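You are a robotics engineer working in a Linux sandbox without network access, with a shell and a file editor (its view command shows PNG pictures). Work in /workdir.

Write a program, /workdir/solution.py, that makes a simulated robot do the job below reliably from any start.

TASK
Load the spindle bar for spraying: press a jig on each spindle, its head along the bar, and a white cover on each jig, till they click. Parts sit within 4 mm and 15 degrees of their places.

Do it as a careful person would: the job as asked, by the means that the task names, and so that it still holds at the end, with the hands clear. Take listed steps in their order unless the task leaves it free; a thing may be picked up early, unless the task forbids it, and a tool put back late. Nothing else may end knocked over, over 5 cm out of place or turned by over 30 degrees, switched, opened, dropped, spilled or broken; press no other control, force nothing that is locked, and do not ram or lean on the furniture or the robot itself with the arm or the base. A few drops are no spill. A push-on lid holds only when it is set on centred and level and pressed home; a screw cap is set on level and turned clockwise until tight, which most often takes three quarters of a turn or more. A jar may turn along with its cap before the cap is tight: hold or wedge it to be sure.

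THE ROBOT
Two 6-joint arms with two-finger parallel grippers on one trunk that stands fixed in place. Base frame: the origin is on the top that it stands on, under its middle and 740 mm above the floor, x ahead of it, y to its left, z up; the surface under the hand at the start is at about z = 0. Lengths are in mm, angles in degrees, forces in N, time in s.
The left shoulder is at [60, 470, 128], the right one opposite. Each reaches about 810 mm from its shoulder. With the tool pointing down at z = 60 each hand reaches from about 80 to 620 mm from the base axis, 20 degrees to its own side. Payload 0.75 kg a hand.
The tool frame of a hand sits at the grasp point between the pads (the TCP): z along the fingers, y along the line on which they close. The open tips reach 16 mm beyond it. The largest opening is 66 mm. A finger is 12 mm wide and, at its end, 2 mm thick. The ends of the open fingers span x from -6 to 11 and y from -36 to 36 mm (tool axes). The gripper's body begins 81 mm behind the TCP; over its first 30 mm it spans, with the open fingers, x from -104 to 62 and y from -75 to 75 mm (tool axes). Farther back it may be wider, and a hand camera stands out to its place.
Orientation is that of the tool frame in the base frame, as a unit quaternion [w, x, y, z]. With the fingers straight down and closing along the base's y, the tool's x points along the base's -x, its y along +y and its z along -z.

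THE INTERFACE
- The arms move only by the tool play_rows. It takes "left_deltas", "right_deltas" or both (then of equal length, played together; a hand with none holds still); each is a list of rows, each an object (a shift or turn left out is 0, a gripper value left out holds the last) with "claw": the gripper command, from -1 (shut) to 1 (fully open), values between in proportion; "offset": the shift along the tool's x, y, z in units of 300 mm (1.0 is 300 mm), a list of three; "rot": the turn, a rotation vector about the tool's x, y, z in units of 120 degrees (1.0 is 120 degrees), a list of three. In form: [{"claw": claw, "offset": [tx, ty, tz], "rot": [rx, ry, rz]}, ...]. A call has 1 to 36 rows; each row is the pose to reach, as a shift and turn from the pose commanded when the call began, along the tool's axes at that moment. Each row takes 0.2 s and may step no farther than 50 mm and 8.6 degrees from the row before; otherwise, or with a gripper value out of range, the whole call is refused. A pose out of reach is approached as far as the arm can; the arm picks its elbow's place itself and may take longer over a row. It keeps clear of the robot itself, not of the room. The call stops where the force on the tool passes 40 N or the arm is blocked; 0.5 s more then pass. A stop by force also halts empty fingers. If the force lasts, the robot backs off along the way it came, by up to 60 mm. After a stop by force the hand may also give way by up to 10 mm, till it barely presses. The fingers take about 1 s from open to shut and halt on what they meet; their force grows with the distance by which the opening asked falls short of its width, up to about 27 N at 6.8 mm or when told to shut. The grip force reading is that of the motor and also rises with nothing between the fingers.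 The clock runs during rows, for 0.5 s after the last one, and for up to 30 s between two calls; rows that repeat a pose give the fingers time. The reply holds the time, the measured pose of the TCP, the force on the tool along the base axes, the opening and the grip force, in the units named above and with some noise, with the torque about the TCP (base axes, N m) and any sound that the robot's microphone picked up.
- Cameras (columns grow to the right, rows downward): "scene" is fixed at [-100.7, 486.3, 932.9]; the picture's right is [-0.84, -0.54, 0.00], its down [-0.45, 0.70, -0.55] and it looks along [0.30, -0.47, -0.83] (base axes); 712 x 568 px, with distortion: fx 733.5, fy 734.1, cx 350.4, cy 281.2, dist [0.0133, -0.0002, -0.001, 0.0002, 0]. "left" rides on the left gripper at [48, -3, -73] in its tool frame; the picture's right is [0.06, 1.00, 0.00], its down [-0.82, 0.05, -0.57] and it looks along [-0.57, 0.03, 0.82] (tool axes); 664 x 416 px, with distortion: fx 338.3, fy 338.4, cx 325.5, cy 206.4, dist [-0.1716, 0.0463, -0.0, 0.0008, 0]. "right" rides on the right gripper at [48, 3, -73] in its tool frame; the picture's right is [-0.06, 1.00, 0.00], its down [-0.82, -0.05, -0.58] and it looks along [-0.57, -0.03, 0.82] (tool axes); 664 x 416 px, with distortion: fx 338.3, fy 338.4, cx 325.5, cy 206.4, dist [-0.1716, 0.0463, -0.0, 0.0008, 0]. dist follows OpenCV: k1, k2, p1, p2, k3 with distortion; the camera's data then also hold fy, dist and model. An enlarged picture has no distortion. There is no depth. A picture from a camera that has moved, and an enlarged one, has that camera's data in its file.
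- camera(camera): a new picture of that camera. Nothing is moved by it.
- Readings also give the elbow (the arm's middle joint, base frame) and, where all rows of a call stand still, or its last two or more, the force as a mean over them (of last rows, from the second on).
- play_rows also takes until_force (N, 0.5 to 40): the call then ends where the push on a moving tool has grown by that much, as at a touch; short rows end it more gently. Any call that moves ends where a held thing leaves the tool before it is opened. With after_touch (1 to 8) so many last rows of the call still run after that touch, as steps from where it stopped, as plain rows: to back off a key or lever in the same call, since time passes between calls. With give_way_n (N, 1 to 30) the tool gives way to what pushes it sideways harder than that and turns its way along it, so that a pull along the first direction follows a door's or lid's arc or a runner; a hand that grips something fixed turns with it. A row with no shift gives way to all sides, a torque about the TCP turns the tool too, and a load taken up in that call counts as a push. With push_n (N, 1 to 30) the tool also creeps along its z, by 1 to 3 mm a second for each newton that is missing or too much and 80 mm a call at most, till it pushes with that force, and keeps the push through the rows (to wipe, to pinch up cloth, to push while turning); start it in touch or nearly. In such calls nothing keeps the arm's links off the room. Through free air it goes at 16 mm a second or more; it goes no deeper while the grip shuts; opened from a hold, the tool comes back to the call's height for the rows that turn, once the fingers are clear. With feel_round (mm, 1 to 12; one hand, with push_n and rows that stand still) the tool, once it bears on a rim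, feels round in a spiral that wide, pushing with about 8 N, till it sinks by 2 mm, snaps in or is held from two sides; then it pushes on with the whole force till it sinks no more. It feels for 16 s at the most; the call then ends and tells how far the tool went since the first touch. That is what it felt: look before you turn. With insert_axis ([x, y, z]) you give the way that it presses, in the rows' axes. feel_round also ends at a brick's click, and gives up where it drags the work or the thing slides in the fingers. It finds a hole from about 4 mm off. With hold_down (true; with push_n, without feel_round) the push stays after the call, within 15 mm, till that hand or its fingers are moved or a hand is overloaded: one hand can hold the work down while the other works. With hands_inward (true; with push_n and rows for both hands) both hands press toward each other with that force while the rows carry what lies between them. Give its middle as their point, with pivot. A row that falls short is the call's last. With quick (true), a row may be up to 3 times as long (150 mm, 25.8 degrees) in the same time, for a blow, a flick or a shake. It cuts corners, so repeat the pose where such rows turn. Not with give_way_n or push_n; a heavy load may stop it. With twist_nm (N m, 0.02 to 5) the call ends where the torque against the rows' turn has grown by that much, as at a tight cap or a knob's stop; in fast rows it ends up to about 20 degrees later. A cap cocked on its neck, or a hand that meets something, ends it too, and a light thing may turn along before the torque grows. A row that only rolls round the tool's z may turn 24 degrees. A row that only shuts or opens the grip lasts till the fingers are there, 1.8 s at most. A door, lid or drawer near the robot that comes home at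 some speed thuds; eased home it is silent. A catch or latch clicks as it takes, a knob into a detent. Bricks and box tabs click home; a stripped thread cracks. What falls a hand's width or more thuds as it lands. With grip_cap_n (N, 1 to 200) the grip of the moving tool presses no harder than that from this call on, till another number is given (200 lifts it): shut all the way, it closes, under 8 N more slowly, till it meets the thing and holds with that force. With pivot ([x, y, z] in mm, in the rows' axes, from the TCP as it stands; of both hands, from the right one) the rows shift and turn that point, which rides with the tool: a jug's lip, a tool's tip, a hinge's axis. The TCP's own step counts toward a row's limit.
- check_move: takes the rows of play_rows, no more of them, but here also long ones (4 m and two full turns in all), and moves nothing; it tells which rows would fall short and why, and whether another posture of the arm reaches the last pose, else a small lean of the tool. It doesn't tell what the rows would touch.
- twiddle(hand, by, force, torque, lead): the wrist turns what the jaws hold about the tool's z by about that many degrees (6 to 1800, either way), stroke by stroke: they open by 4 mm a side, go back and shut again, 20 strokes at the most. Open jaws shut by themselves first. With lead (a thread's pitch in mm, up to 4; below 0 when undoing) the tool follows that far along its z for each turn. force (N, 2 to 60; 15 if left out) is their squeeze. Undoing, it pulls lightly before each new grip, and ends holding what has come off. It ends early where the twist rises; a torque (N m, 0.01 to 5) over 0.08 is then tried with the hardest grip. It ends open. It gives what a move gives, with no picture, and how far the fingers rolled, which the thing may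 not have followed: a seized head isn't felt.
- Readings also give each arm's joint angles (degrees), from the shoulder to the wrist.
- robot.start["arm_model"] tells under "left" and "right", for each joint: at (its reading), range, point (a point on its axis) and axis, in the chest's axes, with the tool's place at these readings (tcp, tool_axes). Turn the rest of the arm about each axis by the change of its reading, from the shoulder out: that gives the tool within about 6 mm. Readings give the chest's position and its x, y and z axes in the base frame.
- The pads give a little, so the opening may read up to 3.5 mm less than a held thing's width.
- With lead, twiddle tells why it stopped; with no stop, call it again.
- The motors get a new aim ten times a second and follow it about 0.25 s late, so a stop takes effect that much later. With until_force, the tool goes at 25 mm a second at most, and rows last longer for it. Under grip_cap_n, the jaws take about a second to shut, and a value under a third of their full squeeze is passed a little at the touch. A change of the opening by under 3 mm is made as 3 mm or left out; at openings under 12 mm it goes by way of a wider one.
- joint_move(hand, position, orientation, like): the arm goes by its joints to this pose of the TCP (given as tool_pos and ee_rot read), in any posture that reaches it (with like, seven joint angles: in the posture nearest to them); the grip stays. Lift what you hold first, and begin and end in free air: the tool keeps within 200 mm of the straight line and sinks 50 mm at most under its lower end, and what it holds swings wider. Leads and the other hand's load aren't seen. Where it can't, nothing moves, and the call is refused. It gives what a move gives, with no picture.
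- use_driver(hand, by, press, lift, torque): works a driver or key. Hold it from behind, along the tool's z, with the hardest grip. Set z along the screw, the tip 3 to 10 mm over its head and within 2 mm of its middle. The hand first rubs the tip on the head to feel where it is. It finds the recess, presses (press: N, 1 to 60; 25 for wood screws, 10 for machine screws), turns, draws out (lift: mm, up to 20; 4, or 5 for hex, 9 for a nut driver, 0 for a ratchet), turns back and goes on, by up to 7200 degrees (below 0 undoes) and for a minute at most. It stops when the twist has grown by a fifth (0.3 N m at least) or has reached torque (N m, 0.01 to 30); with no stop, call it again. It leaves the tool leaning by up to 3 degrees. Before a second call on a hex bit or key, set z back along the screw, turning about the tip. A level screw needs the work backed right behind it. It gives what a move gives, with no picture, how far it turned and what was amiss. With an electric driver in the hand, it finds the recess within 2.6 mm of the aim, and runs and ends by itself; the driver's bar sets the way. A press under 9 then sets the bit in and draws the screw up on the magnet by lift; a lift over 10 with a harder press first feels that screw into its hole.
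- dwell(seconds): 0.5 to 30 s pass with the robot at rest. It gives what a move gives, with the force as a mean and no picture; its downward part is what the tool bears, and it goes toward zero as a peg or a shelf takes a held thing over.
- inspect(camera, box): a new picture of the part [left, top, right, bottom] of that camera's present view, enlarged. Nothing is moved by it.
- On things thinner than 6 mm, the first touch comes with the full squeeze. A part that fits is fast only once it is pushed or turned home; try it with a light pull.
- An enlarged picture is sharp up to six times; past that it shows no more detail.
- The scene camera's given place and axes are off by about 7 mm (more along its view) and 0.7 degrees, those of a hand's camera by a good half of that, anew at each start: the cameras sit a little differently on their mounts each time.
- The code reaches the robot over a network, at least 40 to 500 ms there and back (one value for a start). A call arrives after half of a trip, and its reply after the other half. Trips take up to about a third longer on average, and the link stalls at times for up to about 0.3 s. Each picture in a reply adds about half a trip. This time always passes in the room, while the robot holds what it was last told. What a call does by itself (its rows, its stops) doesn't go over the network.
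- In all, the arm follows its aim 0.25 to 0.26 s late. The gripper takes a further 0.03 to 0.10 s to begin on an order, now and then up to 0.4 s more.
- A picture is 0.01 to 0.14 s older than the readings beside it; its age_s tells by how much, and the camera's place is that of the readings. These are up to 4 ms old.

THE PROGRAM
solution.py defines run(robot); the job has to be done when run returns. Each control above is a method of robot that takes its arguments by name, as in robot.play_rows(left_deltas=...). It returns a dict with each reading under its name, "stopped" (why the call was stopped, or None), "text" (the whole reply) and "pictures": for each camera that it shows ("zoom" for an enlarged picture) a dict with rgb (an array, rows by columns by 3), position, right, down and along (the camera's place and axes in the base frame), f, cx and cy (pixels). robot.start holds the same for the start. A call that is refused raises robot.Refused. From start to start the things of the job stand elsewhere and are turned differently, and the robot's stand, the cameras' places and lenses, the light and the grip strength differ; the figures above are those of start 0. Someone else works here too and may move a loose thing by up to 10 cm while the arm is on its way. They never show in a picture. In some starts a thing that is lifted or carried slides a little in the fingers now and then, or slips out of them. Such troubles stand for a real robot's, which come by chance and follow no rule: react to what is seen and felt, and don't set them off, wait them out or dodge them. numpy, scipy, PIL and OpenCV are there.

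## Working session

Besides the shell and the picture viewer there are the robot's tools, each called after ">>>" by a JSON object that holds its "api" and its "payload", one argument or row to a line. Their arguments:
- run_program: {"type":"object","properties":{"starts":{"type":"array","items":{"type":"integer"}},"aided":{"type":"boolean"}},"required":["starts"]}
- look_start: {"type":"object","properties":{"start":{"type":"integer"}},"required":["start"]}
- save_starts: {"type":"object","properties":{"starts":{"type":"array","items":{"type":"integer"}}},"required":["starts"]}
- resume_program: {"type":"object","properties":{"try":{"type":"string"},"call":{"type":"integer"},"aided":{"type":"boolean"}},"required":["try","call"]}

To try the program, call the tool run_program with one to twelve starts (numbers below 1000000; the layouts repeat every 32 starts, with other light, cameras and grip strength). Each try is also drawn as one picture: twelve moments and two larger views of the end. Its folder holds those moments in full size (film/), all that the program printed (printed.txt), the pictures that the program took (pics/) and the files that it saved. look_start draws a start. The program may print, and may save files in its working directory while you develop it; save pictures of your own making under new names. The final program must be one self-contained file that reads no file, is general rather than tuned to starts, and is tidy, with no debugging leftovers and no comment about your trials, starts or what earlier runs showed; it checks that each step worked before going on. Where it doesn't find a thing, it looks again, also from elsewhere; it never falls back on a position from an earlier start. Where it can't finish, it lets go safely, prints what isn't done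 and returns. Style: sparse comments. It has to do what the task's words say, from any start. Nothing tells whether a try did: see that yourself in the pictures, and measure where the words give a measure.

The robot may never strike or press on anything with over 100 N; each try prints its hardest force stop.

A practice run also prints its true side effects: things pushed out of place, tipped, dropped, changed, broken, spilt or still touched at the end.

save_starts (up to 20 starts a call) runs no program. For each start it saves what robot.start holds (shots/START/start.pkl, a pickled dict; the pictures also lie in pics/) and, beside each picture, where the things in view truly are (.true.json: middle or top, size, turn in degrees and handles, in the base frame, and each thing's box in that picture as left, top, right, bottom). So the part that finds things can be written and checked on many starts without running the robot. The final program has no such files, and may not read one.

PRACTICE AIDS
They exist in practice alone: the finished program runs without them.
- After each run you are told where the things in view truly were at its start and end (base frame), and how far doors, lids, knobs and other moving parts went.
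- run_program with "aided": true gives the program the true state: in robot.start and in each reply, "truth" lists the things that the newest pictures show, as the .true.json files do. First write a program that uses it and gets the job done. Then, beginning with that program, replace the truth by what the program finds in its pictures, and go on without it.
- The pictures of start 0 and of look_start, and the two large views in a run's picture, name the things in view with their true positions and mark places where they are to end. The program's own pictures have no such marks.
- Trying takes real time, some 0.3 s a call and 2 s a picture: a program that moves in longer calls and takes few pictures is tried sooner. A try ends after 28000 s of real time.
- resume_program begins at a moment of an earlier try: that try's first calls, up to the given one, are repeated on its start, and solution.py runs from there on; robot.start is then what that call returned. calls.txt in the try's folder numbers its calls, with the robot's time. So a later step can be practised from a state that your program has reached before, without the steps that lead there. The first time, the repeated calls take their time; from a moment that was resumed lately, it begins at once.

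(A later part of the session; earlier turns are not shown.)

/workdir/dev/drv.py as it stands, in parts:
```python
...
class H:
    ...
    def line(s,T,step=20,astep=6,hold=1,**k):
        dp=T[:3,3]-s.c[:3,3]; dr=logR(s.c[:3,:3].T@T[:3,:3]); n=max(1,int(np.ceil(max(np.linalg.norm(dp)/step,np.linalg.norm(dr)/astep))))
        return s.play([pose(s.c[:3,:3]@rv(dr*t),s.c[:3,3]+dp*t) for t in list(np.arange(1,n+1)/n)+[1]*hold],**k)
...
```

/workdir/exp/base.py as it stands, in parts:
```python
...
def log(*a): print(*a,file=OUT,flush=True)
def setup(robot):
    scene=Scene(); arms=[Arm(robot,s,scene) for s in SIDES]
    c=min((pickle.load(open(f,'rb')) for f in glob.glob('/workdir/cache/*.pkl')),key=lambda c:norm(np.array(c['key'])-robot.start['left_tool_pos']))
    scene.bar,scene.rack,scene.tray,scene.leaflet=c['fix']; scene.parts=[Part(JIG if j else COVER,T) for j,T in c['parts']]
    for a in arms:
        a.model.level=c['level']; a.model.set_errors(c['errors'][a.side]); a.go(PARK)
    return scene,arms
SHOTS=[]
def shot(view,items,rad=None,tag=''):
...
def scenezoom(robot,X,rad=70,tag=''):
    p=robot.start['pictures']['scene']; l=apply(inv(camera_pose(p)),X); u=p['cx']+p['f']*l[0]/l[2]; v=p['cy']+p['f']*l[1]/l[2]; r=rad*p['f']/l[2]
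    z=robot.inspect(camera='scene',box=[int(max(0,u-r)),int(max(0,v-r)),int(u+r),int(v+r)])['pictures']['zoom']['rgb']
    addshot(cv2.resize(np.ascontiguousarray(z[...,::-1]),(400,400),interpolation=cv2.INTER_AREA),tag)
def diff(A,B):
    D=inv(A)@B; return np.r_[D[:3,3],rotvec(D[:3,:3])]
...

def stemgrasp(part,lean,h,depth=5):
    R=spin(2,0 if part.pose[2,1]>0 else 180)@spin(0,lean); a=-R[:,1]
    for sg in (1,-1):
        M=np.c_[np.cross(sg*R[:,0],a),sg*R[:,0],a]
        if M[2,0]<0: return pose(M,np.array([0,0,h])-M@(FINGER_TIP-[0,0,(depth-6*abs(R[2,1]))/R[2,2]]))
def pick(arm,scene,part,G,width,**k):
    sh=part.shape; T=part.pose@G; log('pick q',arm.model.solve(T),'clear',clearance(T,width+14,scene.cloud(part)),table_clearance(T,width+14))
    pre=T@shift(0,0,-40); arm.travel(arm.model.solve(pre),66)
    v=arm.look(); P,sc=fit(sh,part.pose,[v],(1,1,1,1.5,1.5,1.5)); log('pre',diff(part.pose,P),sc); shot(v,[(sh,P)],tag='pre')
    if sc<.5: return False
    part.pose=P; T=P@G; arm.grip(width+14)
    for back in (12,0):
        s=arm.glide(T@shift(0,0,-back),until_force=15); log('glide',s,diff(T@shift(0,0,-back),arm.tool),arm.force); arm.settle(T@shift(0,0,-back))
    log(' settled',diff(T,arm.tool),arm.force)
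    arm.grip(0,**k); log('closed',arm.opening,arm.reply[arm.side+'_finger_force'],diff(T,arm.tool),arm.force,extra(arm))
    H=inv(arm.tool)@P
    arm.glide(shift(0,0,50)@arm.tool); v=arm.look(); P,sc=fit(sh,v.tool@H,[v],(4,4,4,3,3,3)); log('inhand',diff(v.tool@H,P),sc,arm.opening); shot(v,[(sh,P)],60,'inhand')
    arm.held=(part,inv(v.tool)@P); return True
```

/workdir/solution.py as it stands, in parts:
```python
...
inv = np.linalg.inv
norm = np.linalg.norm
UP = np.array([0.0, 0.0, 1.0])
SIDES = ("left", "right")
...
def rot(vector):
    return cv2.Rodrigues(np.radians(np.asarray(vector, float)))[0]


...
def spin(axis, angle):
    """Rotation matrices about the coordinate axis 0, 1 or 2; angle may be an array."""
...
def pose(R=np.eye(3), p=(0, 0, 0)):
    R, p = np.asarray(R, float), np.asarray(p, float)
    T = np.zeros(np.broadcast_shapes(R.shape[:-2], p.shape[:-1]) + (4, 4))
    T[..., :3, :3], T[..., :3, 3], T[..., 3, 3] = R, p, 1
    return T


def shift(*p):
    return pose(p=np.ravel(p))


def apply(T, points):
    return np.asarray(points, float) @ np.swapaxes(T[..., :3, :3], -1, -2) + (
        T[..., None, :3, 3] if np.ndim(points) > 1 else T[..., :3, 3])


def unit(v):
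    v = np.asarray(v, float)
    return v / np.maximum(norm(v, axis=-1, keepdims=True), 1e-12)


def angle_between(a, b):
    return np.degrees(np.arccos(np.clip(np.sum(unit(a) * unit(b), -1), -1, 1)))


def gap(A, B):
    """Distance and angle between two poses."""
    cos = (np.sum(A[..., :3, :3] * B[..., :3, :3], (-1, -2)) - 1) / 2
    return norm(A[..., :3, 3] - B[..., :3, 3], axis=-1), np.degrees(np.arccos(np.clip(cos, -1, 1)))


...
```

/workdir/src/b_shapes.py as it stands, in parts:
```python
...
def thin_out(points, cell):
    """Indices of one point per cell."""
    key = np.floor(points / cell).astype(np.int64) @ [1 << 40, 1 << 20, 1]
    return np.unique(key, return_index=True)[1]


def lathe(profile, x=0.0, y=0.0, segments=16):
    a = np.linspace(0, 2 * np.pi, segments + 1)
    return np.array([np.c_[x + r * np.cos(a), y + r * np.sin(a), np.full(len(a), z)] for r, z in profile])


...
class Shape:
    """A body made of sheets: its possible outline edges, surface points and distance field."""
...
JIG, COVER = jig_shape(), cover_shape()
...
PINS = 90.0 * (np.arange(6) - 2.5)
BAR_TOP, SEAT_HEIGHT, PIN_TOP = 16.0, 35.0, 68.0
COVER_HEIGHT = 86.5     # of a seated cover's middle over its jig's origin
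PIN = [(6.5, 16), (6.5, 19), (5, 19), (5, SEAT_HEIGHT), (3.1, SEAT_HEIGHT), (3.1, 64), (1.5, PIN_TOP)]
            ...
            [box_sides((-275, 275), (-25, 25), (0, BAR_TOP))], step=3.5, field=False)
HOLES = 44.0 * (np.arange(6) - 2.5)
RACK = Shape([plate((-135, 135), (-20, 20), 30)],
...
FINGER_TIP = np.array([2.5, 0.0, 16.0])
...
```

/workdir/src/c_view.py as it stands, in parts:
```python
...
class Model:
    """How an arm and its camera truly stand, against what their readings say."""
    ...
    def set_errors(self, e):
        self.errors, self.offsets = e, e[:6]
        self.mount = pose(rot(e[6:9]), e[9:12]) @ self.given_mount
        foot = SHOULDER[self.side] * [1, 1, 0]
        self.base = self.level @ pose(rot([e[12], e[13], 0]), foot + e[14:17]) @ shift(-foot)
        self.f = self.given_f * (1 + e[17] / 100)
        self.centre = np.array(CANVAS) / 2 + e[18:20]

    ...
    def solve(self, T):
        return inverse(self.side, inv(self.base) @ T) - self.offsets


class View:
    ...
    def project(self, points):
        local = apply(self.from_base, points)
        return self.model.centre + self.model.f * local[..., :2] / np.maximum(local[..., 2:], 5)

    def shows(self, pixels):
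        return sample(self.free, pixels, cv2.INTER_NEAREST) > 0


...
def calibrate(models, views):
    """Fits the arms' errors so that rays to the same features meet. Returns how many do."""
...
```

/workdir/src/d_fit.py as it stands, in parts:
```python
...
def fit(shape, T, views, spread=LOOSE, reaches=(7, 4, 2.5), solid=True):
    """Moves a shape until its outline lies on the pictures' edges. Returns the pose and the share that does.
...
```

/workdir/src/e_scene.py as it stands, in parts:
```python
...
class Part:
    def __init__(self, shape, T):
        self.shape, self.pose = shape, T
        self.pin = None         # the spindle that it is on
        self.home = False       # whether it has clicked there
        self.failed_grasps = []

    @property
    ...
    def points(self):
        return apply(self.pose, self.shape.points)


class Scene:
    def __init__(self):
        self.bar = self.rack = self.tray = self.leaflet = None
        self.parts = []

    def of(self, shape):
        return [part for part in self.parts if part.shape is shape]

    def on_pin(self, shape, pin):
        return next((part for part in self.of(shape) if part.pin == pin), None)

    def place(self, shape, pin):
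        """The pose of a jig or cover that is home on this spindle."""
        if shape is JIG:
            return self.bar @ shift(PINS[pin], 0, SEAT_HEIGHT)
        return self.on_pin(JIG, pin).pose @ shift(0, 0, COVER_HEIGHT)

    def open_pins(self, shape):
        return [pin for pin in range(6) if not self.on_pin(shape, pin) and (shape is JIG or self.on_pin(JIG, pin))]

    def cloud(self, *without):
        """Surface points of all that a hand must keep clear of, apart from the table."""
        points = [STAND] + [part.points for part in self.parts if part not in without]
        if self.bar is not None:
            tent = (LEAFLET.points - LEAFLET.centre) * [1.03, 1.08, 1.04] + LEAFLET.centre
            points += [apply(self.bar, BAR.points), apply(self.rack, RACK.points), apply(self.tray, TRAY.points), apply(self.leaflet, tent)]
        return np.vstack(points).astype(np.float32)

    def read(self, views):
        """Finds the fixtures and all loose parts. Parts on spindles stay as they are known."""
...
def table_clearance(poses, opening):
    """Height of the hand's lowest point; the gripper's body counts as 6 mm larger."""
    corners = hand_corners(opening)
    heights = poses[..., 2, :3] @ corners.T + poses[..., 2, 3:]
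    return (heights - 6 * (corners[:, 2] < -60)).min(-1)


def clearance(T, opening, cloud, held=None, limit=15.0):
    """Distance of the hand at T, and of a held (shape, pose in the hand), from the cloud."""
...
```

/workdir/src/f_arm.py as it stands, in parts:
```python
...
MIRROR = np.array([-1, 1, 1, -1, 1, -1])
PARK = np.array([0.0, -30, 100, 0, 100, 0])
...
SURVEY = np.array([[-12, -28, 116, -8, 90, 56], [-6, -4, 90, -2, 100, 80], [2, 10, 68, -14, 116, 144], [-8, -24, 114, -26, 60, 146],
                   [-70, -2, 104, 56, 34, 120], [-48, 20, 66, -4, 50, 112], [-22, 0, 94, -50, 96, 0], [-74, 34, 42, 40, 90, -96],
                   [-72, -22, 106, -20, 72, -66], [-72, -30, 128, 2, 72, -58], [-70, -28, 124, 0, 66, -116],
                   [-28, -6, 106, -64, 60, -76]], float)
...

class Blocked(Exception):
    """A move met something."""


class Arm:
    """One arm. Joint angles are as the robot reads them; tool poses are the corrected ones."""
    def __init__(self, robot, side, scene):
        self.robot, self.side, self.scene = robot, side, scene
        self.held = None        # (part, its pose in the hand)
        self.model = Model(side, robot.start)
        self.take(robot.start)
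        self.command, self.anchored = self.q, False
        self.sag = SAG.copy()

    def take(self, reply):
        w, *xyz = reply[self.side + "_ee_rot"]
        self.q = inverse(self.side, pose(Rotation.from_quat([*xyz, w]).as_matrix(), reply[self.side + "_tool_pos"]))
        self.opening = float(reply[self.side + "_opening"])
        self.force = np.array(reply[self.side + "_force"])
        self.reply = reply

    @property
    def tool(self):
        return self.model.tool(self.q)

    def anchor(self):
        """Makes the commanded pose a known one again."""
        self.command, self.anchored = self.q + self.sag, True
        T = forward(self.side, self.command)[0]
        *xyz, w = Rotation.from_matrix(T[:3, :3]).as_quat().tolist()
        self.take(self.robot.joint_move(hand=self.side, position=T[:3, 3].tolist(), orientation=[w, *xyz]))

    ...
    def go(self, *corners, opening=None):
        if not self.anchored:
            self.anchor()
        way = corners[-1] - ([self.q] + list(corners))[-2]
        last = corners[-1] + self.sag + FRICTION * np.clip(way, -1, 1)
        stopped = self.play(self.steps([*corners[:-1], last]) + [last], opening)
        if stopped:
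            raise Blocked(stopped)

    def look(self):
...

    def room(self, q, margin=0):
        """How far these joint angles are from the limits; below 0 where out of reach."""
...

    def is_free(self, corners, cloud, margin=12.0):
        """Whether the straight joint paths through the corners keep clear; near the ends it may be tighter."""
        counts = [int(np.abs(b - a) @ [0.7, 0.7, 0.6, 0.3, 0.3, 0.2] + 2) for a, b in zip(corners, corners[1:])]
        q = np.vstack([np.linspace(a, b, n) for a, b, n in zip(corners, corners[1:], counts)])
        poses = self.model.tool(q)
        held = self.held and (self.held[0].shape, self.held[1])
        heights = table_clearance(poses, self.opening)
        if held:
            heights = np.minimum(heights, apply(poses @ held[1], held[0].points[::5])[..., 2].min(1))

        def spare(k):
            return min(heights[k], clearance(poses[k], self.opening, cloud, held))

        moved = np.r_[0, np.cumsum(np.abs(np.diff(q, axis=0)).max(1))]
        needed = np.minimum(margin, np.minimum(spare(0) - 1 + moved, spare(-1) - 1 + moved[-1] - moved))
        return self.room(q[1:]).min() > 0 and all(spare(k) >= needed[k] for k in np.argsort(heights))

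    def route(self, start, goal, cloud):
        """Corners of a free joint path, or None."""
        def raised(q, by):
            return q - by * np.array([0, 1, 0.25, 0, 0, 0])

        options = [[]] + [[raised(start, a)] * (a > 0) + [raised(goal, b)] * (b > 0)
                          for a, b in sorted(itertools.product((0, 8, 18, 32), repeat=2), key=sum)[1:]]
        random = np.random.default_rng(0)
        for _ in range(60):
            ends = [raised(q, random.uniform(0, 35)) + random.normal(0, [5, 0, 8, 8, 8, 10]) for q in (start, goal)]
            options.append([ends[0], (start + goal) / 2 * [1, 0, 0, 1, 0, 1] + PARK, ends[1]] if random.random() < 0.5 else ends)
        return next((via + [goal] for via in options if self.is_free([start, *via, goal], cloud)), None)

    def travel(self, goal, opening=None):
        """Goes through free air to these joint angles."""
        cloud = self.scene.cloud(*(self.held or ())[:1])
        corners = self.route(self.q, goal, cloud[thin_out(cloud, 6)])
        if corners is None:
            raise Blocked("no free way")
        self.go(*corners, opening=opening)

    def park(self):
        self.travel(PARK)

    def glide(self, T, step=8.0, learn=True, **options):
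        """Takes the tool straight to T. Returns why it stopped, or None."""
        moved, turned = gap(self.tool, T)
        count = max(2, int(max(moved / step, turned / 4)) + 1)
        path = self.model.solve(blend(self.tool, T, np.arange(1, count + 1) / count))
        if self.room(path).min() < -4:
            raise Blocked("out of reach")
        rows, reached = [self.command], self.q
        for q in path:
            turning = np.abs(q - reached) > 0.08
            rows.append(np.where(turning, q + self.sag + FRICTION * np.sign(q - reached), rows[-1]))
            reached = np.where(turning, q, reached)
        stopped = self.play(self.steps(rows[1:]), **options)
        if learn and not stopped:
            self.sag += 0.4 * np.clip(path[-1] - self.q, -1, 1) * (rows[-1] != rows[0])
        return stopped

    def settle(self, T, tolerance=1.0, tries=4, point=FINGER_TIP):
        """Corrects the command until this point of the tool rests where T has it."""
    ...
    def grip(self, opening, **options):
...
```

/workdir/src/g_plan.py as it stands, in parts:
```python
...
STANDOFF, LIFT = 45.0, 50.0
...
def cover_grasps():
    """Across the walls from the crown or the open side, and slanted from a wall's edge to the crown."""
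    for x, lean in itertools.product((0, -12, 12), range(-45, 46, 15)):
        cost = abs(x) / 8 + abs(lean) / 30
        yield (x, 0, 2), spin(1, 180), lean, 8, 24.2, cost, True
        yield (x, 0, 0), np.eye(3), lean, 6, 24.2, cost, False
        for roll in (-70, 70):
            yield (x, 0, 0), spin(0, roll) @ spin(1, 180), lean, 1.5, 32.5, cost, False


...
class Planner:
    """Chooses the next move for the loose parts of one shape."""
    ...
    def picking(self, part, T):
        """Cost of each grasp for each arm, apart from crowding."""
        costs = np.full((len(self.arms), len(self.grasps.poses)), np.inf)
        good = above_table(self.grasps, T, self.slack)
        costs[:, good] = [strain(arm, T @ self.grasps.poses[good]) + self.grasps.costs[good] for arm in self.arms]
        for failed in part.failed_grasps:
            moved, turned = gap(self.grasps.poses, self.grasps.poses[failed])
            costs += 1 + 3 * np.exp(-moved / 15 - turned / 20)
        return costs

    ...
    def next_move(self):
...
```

```bash
cd /workdir && grep dict_keys runs/013_start0/log.txt; cat > build.py <<'E'
import sys,glob,re
final='--final' in sys.argv; files=[a for a in sys.argv[1:] if not a.startswith('--')]
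parts=[open(f).read() for f in sorted(glob.glob('/workdir/src/[a-y]_*.py'))]
if final: parts=[''.join(l for l in p.splitlines(True) if not l.rstrip().endswith('#dev')) for p in parts]
parts+=[open(f).read() for f in files]
open('/workdir/solution.py','w').write(''.join(parts))
print(sum(p.count('\n') for p in parts),'lines')
E
python - <<'E'
p='/workdir/src/f_arm.py'; s=open(p).read()
s=s.replace('''class Blocked(Exception):
    """A move met something."""
''','''class Trouble(Exception):
    """A step didn't work."""


class NoWay(Trouble):
    """A move wasn't begun."""
''')
s=s.replace('raise Blocked("no free way")','raise NoWay("no free way")').replace('raise Blocked("out of reach")','raise NoWay("out of reach")').replace("raise Blocked(","raise Trouble(")
s=s.replace("        self.model = Model(side, robot.start)\n","        self.model = Model(side, robot.start)\n        self.clicked = False\n")
s=s.replace("        self.reply = reply\n","""        self.reply = reply
        heard = [line for line in reply.get("text", "").splitlines() if line.startswith("heard")]
        self.clicked |= any(word in line for line in heard for word in ("snap", "click"))
        if heard or reply.get('stopped'): log('   !!', self.side, heard, reply.get('stopped'), reply['clock'])  #dev
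""")
a=s.index("    def is_free"); b=s.index("    def route")
s=s[:a]+'''    def is_free(self, corners, cloud, opening, margin=12.0):
        """Whether the straight joint paths through the corners keep clear; near the ends it may be tighter."""
        counts = [int(np.abs(b - a) @ [0.7, 0.7, 0.6, 0.3, 0.3, 0.2] + 2) for a, b in zip(corners, corners[1:])]
        q = np.vstack([np.linspace(a, b, n) for a, b, n in zip(corners, corners[1:], counts)])
        poses = self.model.tool(q)
        held = self.held and (self.held[0].shape, self.held[1])
        heights = table_clearance(poses, opening)
        if held:
            heights = np.minimum(heights, apply(poses @ held[1], held[0].points[::5])[..., 2].min(1))

        def spare(k):
            return min(heights[k], clearance(poses[k], opening, cloud, held))

        moved = np.r_[0, np.cumsum(np.abs(np.diff(q, axis=0)).max(1))]
        needed = np.minimum(margin, np.minimum(spare(0) + moved, max(spare(-1), -1) + moved[-1] - moved) - 1)
        return self.room(q[1:]).min() > min(0, self.room(q[0])) and all(spare(k) >= needed[k] for k in np.argsort(heights))

'''+s[b:]
s=s.replace("def route(self, start, goal, cloud):","def route(self, start, goal, cloud, opening):").replace("self.is_free([start, *via, goal], cloud))","self.is_free([start, *via, goal], cloud, opening))")
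s=s.replace('''        corners = self.route(self.q, goal, cloud[thin_out(cloud, 6)])
        if corners is None:''','''        cloud, widest = cloud[thin_out(cloud, 5)], max(self.opening, opening or 0)
        corners = self.room(goal) > 0 and self.is_free([goal, goal], cloud, widest) and self.route(self.q, goal, cloud, widest)
        if not corners:''')
s=s.replace('''    def park(self):
        self.travel(PARK)
''','''    def park(self):
        if np.abs(self.q - PARK).max() > 5:
            self.travel(PARK)
''')
open(p,'w').write(s)

p='/workdir/src/c_view.py'; s=open(p).read()
s=s.replace('''    def shows(self, pixels):''','''    def hide(self, points):
        """Leaves out the part of the picture that these points span."""
        cv2.fillConvexPoly(self.free, cv2.convexHull(np.int32(np.rint(self.project(points)))), 0)
        self.free = cv2.erode(self.free, np.ones((5, 5), np.uint8))

    def shows(self, pixels):''')
open(p,'w').write(s)

p='/workdir/src/b_shapes.py'; s=open(p).read()
s=s.replace("HOLES = 44.0","SPINDLE = Shape([lathe(PIN)], field=False)\nHOLES = 44.0")
open(p,'w').write(s)

p='/workdir/src/e_scene.py'; s=open(p).read()
s=s.replace("        self.failed_grasps = []\n","")
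s=s.replace("        self.parts = []\n\n    def of","        self.parts = []\n        self.failed = []        # tool poses at which a grasp went wrong\n\n    def of")
s=s.replace('''        if shape is JIG:
            return self.bar @ shift(PINS[pin], 0, SEAT_HEIGHT)
        return self.on_pin(JIG, pin).pose @ shift(0, 0, COVER_HEIGHT)

    def open_pins(self, shape):
        return [pin for pin in range(6) if not self.on_pin(shape, pin) and (shape is JIG or self.on_pin(JIG, pin))]
''','''        jig = self.on_pin(JIG, pin)
        seat = jig.pose if jig else self.bar @ shift(PINS[pin], 0, SEAT_HEIGHT)
        return seat if shape is JIG else seat @ shift(0, 0, COVER_HEIGHT)

    def open_pins(self, shape):
        return [pin for pin in range(6) if not self.on_pin(shape, pin)]

    def jigs_to_come(self):
        return np.vstack([np.zeros((0, 3))] + [apply(self.place(JIG, pin), JIG.points) for pin in self.open_pins(JIG)]).astype(np.float32)
''')
open(p,'w').write(s)

p='/workdir/src/g_plan.py'; s=open(p).read()
s=s.replace('''        for failed in part.failed_grasps:
            moved, turned = gap(self.grasps.poses, self.grasps.poses[failed])
            costs += 1 + 3 * np.exp(-moved / 15 - turned / 20)
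''','''        for failed in self.scene.failed:
            moved, turned = gap(T @ self.grasps.poses, failed)
            costs += 3 * np.exp(-moved / 25) * (1 + 2 * np.exp(-turned / 20))
''')
s=s.replace('''        yield (x, 0, 2), spin(1, 180), lean, 8, 24.2, cost, True
''','''        yield (x, 0, 2), spin(1, 180), lean, 9, 24.2, cost, True
        yield (x, 0, 2), spin(1, 180), lean, 4, 24.2, cost + 1, True
''')
s=s.replace('''        for roll in (-70, 70):
            yield (x, 0, 0), spin(0, roll) @ spin(1, 180), lean, 1.5, 32.5, cost, False
''','''        for sign, (roll, depth, width, extra) in itertools.product((-1, 1), [(70, 1.5, 32.5, 0), (80, 5, 31, 2), (90, 8, 29, 4)]):
            yield (x, 0, 0), spin(0, sign * roll) @ spin(1, 180), lean, depth, width, cost + extra, False
''')
open(p,'w').write(s)
E
cat > src/h_job.py <<'E'


# ---------------------------------------------------------------- the job

HELD = (4, 4, 4, 3, 3, 3)
JIG.entry, COVER.entry = PIN_TOP - SEAT_HEIGHT, 100 + 15.8 - COVER_HEIGHT


def raised(T, by):
    return shift(0, 0, by) @ T


class Job:
    def __init__(self, robot):
        self.scene = Scene()
        self.arms = [Arm(robot, side, self.scene) for side in SIDES]

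    def tour(self):
        """Pictures of the whole table."""
        views = []
        for arm in self.arms:
            arm.park()
        for arm in self.arms:
            for q in [*SURVEY, PARK]:
                try:
                    arm.travel(q if arm.side == "left" else q * MIRROR, 66)
                except NoWay:
                    continue
                views.append(arm.look())
        return views

    def survey(self):
        views, first = self.tour(), self.scene.bar is None
        if first:
            calibrate([arm.model for arm in self.arms], views)
        self.scene.read(views)
        if first:
            level = self.scene.level()
            for arm in self.arms:
                arm.model.level = level
                arm.model.set_errors(arm.model.errors)
        log('survey', [('JC'[p.shape is COVER], p.centre.round().tolist(), p.pin) for p in self.scene.parts])  #dev
        return views

    def examine(self, move):
        """Looks at the part from aside and from the way in, and corrects its pose."""
        arm, part = move.arm, move.part
        T = part.pose @ move.in_part
        views = []
        for roll in sorted((-90, 90, -55, 55), key=lambda roll: abs(arm.model.solve(T)[5] - roll) - 3 * abs(roll)):
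            try:
                arm.travel(arm.model.solve(T @ pose(spin(2, roll), (0, 0, -STANDOFF - 35))), 66)
            except NoWay:
                continue
            views.append(arm.look())
            break
        arm.travel(arm.model.solve(T @ shift(0, 0, -STANDOFF)), move.width + move.slack)
        views.append(arm.look())
        found, score = refit(part.shape, part.pose, views)
        log(' examine', diff(part.pose, found), round(score, 2)); [shot(v, [(part.shape, found)], tag='pre') for v in views]  #dev
        if score < 0.45:
            raise Trouble("the part isn't where it was")
        moved = norm(apply(found, part.shape.points) - part.points, axis=1).max()
        part.pose = found
        return moved < 6

    def pick_up(self, move):
        arm, part = move.arm, move.part
        T = part.pose @ move.in_part
        for back in (14, 0):
            stopped = arm.glide(T @ shift(0, 0, -back), until_force=15)
            if stopped:
                raise Trouble(stopped)
            arm.settle(T @ shift(0, 0, -back))
        log(' at grasp', diff(T, arm.tool), arm.force)  #dev
        arm.grip(0)
        log(' closed', arm.opening, move.width, arm.reply[arm.side + '_finger_force'], diff(T, arm.tool), arm.force)  #dev
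        if not -5 < arm.opening - move.width < 3:
            raise Trouble("the fingers didn't close on the part")
        arm.held = part, inv(arm.tool) @ part.pose
        stopped = arm.glide(raised(arm.tool, LIFT))
        if stopped:
            raise Trouble(stopped)
        self.check_hold(arm)

    def check_hold(self, arm):
        """Finds the held part in a new picture, which it returns."""
        part, in_hand = arm.held
        view = arm.look()
        found, score = fit(part.shape, view.tool @ in_hand, [view], HELD)
        log(' in hand', diff(view.tool @ in_hand, found), round(score, 2), arm.opening); shot(view, [(part.shape, found)], tag='held')  #dev
        if arm.opening < 5 or score < 0.4:
            raise Trouble("the part has left the fingers")
        arm.held = part, inv(view.tool) @ found
        return view

    def put_down(self, move):
        arm, part = move.arm, move.part
        arm.travel(arm.model.solve(raised(move.goal, LIFT) @ inv(arm.held[1])))
        self.check_hold(arm)
        T = move.goal @ inv(arm.held[1])
        T = raised(T, max(0, 1 - table_clearance(T, arm.opening)))
        for up in (10, 1):
            arm.glide(raised(T, up))
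            arm.settle(raised(T, up))
        log(' down', diff(T, arm.tool), arm.force, table_clearance(arm.tool, arm.opening)); scenezoom(arm.robot, T[:3, 3], tag='down')  #dev
        upward = arm.tool[:3, 1] * np.sign(arm.tool[2, 1])
        if upward[2] > 0.4:
            arm.glide(shift(8 * upward) @ arm.tool, opening=arm.opening + 22, learn=False)
            scenezoom(arm.robot, T[:3, 3], tag='open')  #dev
            arm.glide(shift(-14 * unit(arm.tool[:3, 2] * [1, 1, 0])) @ arm.tool, learn=False)
            scenezoom(arm.robot, T[:3, 3], tag='back')  #dev
        else:
            arm.grip(arm.opening + move.slack)
        arm.held, part.pose = None, move.rest
        arm.glide(arm.tool @ shift(0, 0, -STANDOFF))
        scenezoom(arm.robot, T[:3, 3], tag='left')  #dev

    def mount(self, move):
        arm, part, goal = move.arm, move.part, move.goal
        entry = part.shape.entry

        def tool(height):
            return raised(goal, height) @ inv(arm.held[1])

        def state(tag): log('  ', tag, diff(goal, arm.tool @ arm.held[1]), 'F', arm.force, 'lead', arm.command - arm.q, 'q', arm.q, arm.opening)  #dev
        arm.travel(arm.model.solve(tool(LIFT + 5)))
        arm.glide(tool(entry + 10))
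        view = self.check_hold(arm)
        view.hide(apply(view.tool @ arm.held[1], part.shape.points))
        shape, T = (SPINDLE, self.scene.bar @ shift(PINS[move.pin], 0, 0)) if part.shape is JIG else (JIG, self.scene.place(JIG, move.pin))
        found, score = fit(shape, T, [view], (0.1, 0.1, 0.1, 1.5, 1.5, 0.5), (4, 2.5))
        log(' target', diff(T, found), round(score, 2)); shot(view, [(shape, found)], tag='target')  #dev
        if score > 0.5:
            goal = shift((found - T)[:3, 3] * [1, 1, 0]) @ goal
        arm.glide(tool(entry + 5))
        arm.settle(tool(entry + 5))
        state('above')  #dev
        for height in (entry + 1, entry - 3, entry - 13, 10, 3):
            arm.glide(tool(height), learn=height > entry)
            state(height)  #dev
        arm.clicked = False
        for height in range(0, -22, -3):
            stopped = arm.glide(tool(height), learn=False)
            state(height)  #dev
            if arm.clicked or stopped or arm.force[2] > 30:
                break
        self.check_hold(arm)
        part.pose, part.pin, part.home = arm.tool @ arm.held[1], move.pin, arm.clicked
        arm.anchor()
        arm.grip(arm.opening + move.slack + 4)
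        arm.held = None
        arm.glide(arm.tool @ shift(0, 0, -STANDOFF), learn=False, opening=None)
        view = arm.look()
        found, score = fit(part.shape, part.pose, [view], HELD)
        log(' mounted', part.home, diff(goal, part.pose), diff(goal, found), round(score, 2)); shot(view, [(part.shape, found)], tag='after')  #dev
        if part.shape is JIG:
            part.pose = move.goal

    def carry_out(self, move):
        log('MOVE', move.arm.side, 'JC'[move.part.shape is COVER], move.part.centre, move.pin if move.rest is None else move.rest[:2, 3], round(move.cost, 1), gname(move.in_part), move.slack, move.arm.reply['clock'])  #dev
        for arm in self.arms:
            if arm is not move.arm:
                arm.park()
        if not self.examine(move):
            return
        self.pick_up(move)
        if move.pin is None:
            self.put_down(move)
        else:
            self.mount(move)

    def plan(self, shape):
        for slack, margin in ((12, 2.0), (7, 0.5)):
            move = Planner(self.scene, self.arms, shape, slack, margin).next_move()
            if move.part:
                move.slack, move.in_part, move.width = slack, shape.grasps.poses[move.grasp], shape.grasps.widths[move.grasp]
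                return move
        return None
E
cat >> src/d_fit.py <<'E'


def rest_near(shape, T):
    """The nearest pose in which the part lies flat, with the spread that is left to it."""
    centre = apply(T, shape.centre)
    rest = max(shape.rests[:, 1], key=lambda rest: rest[2, :3] @ T[2, :3])
    up = T[:3, :3] @ rest[2, :3]
    R = rot(unit(np.cross(up, UP)) * angle_between(up, UP)) @ T[:3, :3]
    level = np.abs(rest[2, :3]) > 0.9
    return pose(R, centre - R @ shape.centre), np.r_[np.where(level, 20, 0.7), np.full(3, 10)]


def refit(shape, T, views):
    """Finds a part near its last pose, which is preferred, as is lying flat."""
    found = []
    for twin, bonus in zip(shape.twins, (0.04, 0, 0, 0)):
        loose, score = fit(shape, T @ twin, views)
        flat, spread = rest_near(shape, loose)
        flat, flat_score = fit(shape, flat, views, spread)
        found += [(score + bonus, loose, score), (flat_score + bonus + 0.04, flat, flat_score)]
    return max(found, key=lambda option: option[0])[1:]
E
python - <<'E'
s=open('/workdir/exp/base.py').read()
a=s.index("def setup"); b=s.index("SHOTS=[]")
s=s[:a]+'''def cached_job(robot):
    job=Job(robot); scene=job.scene
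    c=min((pickle.load(open(f,'rb')) for f in glob.glob('/workdir/cache/*.pkl')),key=lambda c:norm(np.array(c['key'])-robot.start['left_tool_pos']))
    scene.bar,scene.rack,scene.tray,scene.leaflet=c['fix']; scene.parts=[Part(JIG if j else COVER,T) for j,T in c['parts']]
    for a in job.arms:
        a.model.level=c['level']; a.model.set_errors(c['errors'][a.side]); a.go(PARK)
    return job
def gname(T): return f"tip{np.round(apply(T,FINGER_TIP)).astype(int)} a{np.round(T[:3,2],1)} x{np.round(T[:3,0],1)}"
'''+s[b:s.index("def stemgrasp")]
open('/workdir/exp/base.py','w').write(s)
E
cat > exp/e2.py <<'E'
def run(robot):
    job=cached_job(robot); scene=job.scene
    for shape,n in ((JIG,3),(COVER,5)):
        if shape is COVER:
            keep=scene.open_pins; scene.open_pins=lambda sh: [p for p in keep(sh) if sh is JIG or scene.on_pin(JIG,p)]
        for k in range(n):
            m=job.plan(shape)
            if m is None: break
            try: job.carry_out(m)
            except Trouble as e:
                log('TROUBLE',e); m.arm.grip(40); m.arm.held=None; m.arm.glide(m.arm.tool@shift(0,0,-45)); scene.parts.remove(m.part)
    for a in job.arms: a.park()
E
python build.py exp/base.py exp/e2.py
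```

```text
dict_keys(['stopped', 'text', 'clock', 'left_tool_pos', 'left_ee_rot', 'left_force', 'left_moment', 'left_opening', 'left_finger_force', 'left_joint angles', 'left_elbow', 'right_tool_pos', 'right_ee_rot', 'right_force', 'right_moment', 'right_opening', 'right_finger_force', 'right_joint angles', 'right_elbow', "left joints allow a turn about the tool's z of", 'chest position', 'chest axes', 'stops so far', 'stopped in row 3 (left hand)', 'pictures'])
1414 lines
```

>>> {"api": "run_program", "payload": {
  "starts": [0]
}}

```text
start 0: the program ran to its end; ended at 400 s after 275 calls; force stops 0; side effects: none; picture: runs/014_start0/film.png
truly, at the start (base frame, mm): clean jig middle [356.0, 349.0, 8.0], turned -166.0 degrees; clean jig middle [158.0, 91.0, 8.0], turned 85.0 degrees; clean jig middle [346.0, -5.0, 8.0], turned -139.0 degrees; clean jig middle [191.0, 247.0, 8.0], turned -73.0 degrees; clean jig middle [265.0, 39.0, 12.0], turned -38.0 degrees; clean jig middle [346.0, 251.0, 8.0], turned 162.0 degrees; bare cover middle [109.0, -10.0, 12.0], turned -165.0 degrees; bare cover middle [375.0, 125.0, 12.0], turned 85.0 degrees; bare cover middle [185.0, -16.0, 12.0], turned -99.0 degrees; bare cover middle [396.0, -305.0, 12.0], turned 118.0 degrees; bare cover middle [182.0, -264.0, 12.0], turned 116.0 degrees; bare cover middle [243.0, -161.0, 20.0], turned -90.0 degrees; supply blister tray middle [285.0, -120.0, 8.0], turned -90.0 degrees; leaflet middle [587.0, 70.0, 133.0], turned -87.0 degrees
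truly, at the end (base frame, mm): clean jig middle [435.0, 5.0, 87.0], turned 88.0 degrees; clean jig middle [435.0, 95.0, 86.0], turned 89.0 degrees; clean jig middle [346.0, -5.0, 8.0], turned -139.0 degrees; clean jig middle [191.0, 247.0, 8.0], turned -73.0 degrees; clean jig middle [435.0, -175.0, 86.0], turned 91.0 degrees; clean jig middle [346.0, 251.0, 8.0], turned 162.0 degrees; bare cover middle [435.0, 95.0, 124.0], turned 89.0 degrees; bare cover middle [375.0, 125.0, 12.0], turned 85.0 degrees; bare cover middle [125.0, -63.0, 12.0], turned -30.0 degrees; bare cover middle [396.0, -305.0, 12.0], turned 118.0 degrees; bare cover middle [182.0, -264.0, 12.0], turned 116.0 degrees; bare cover middle [435.0, -175.0, 124.0], turned 90.0 degrees
```

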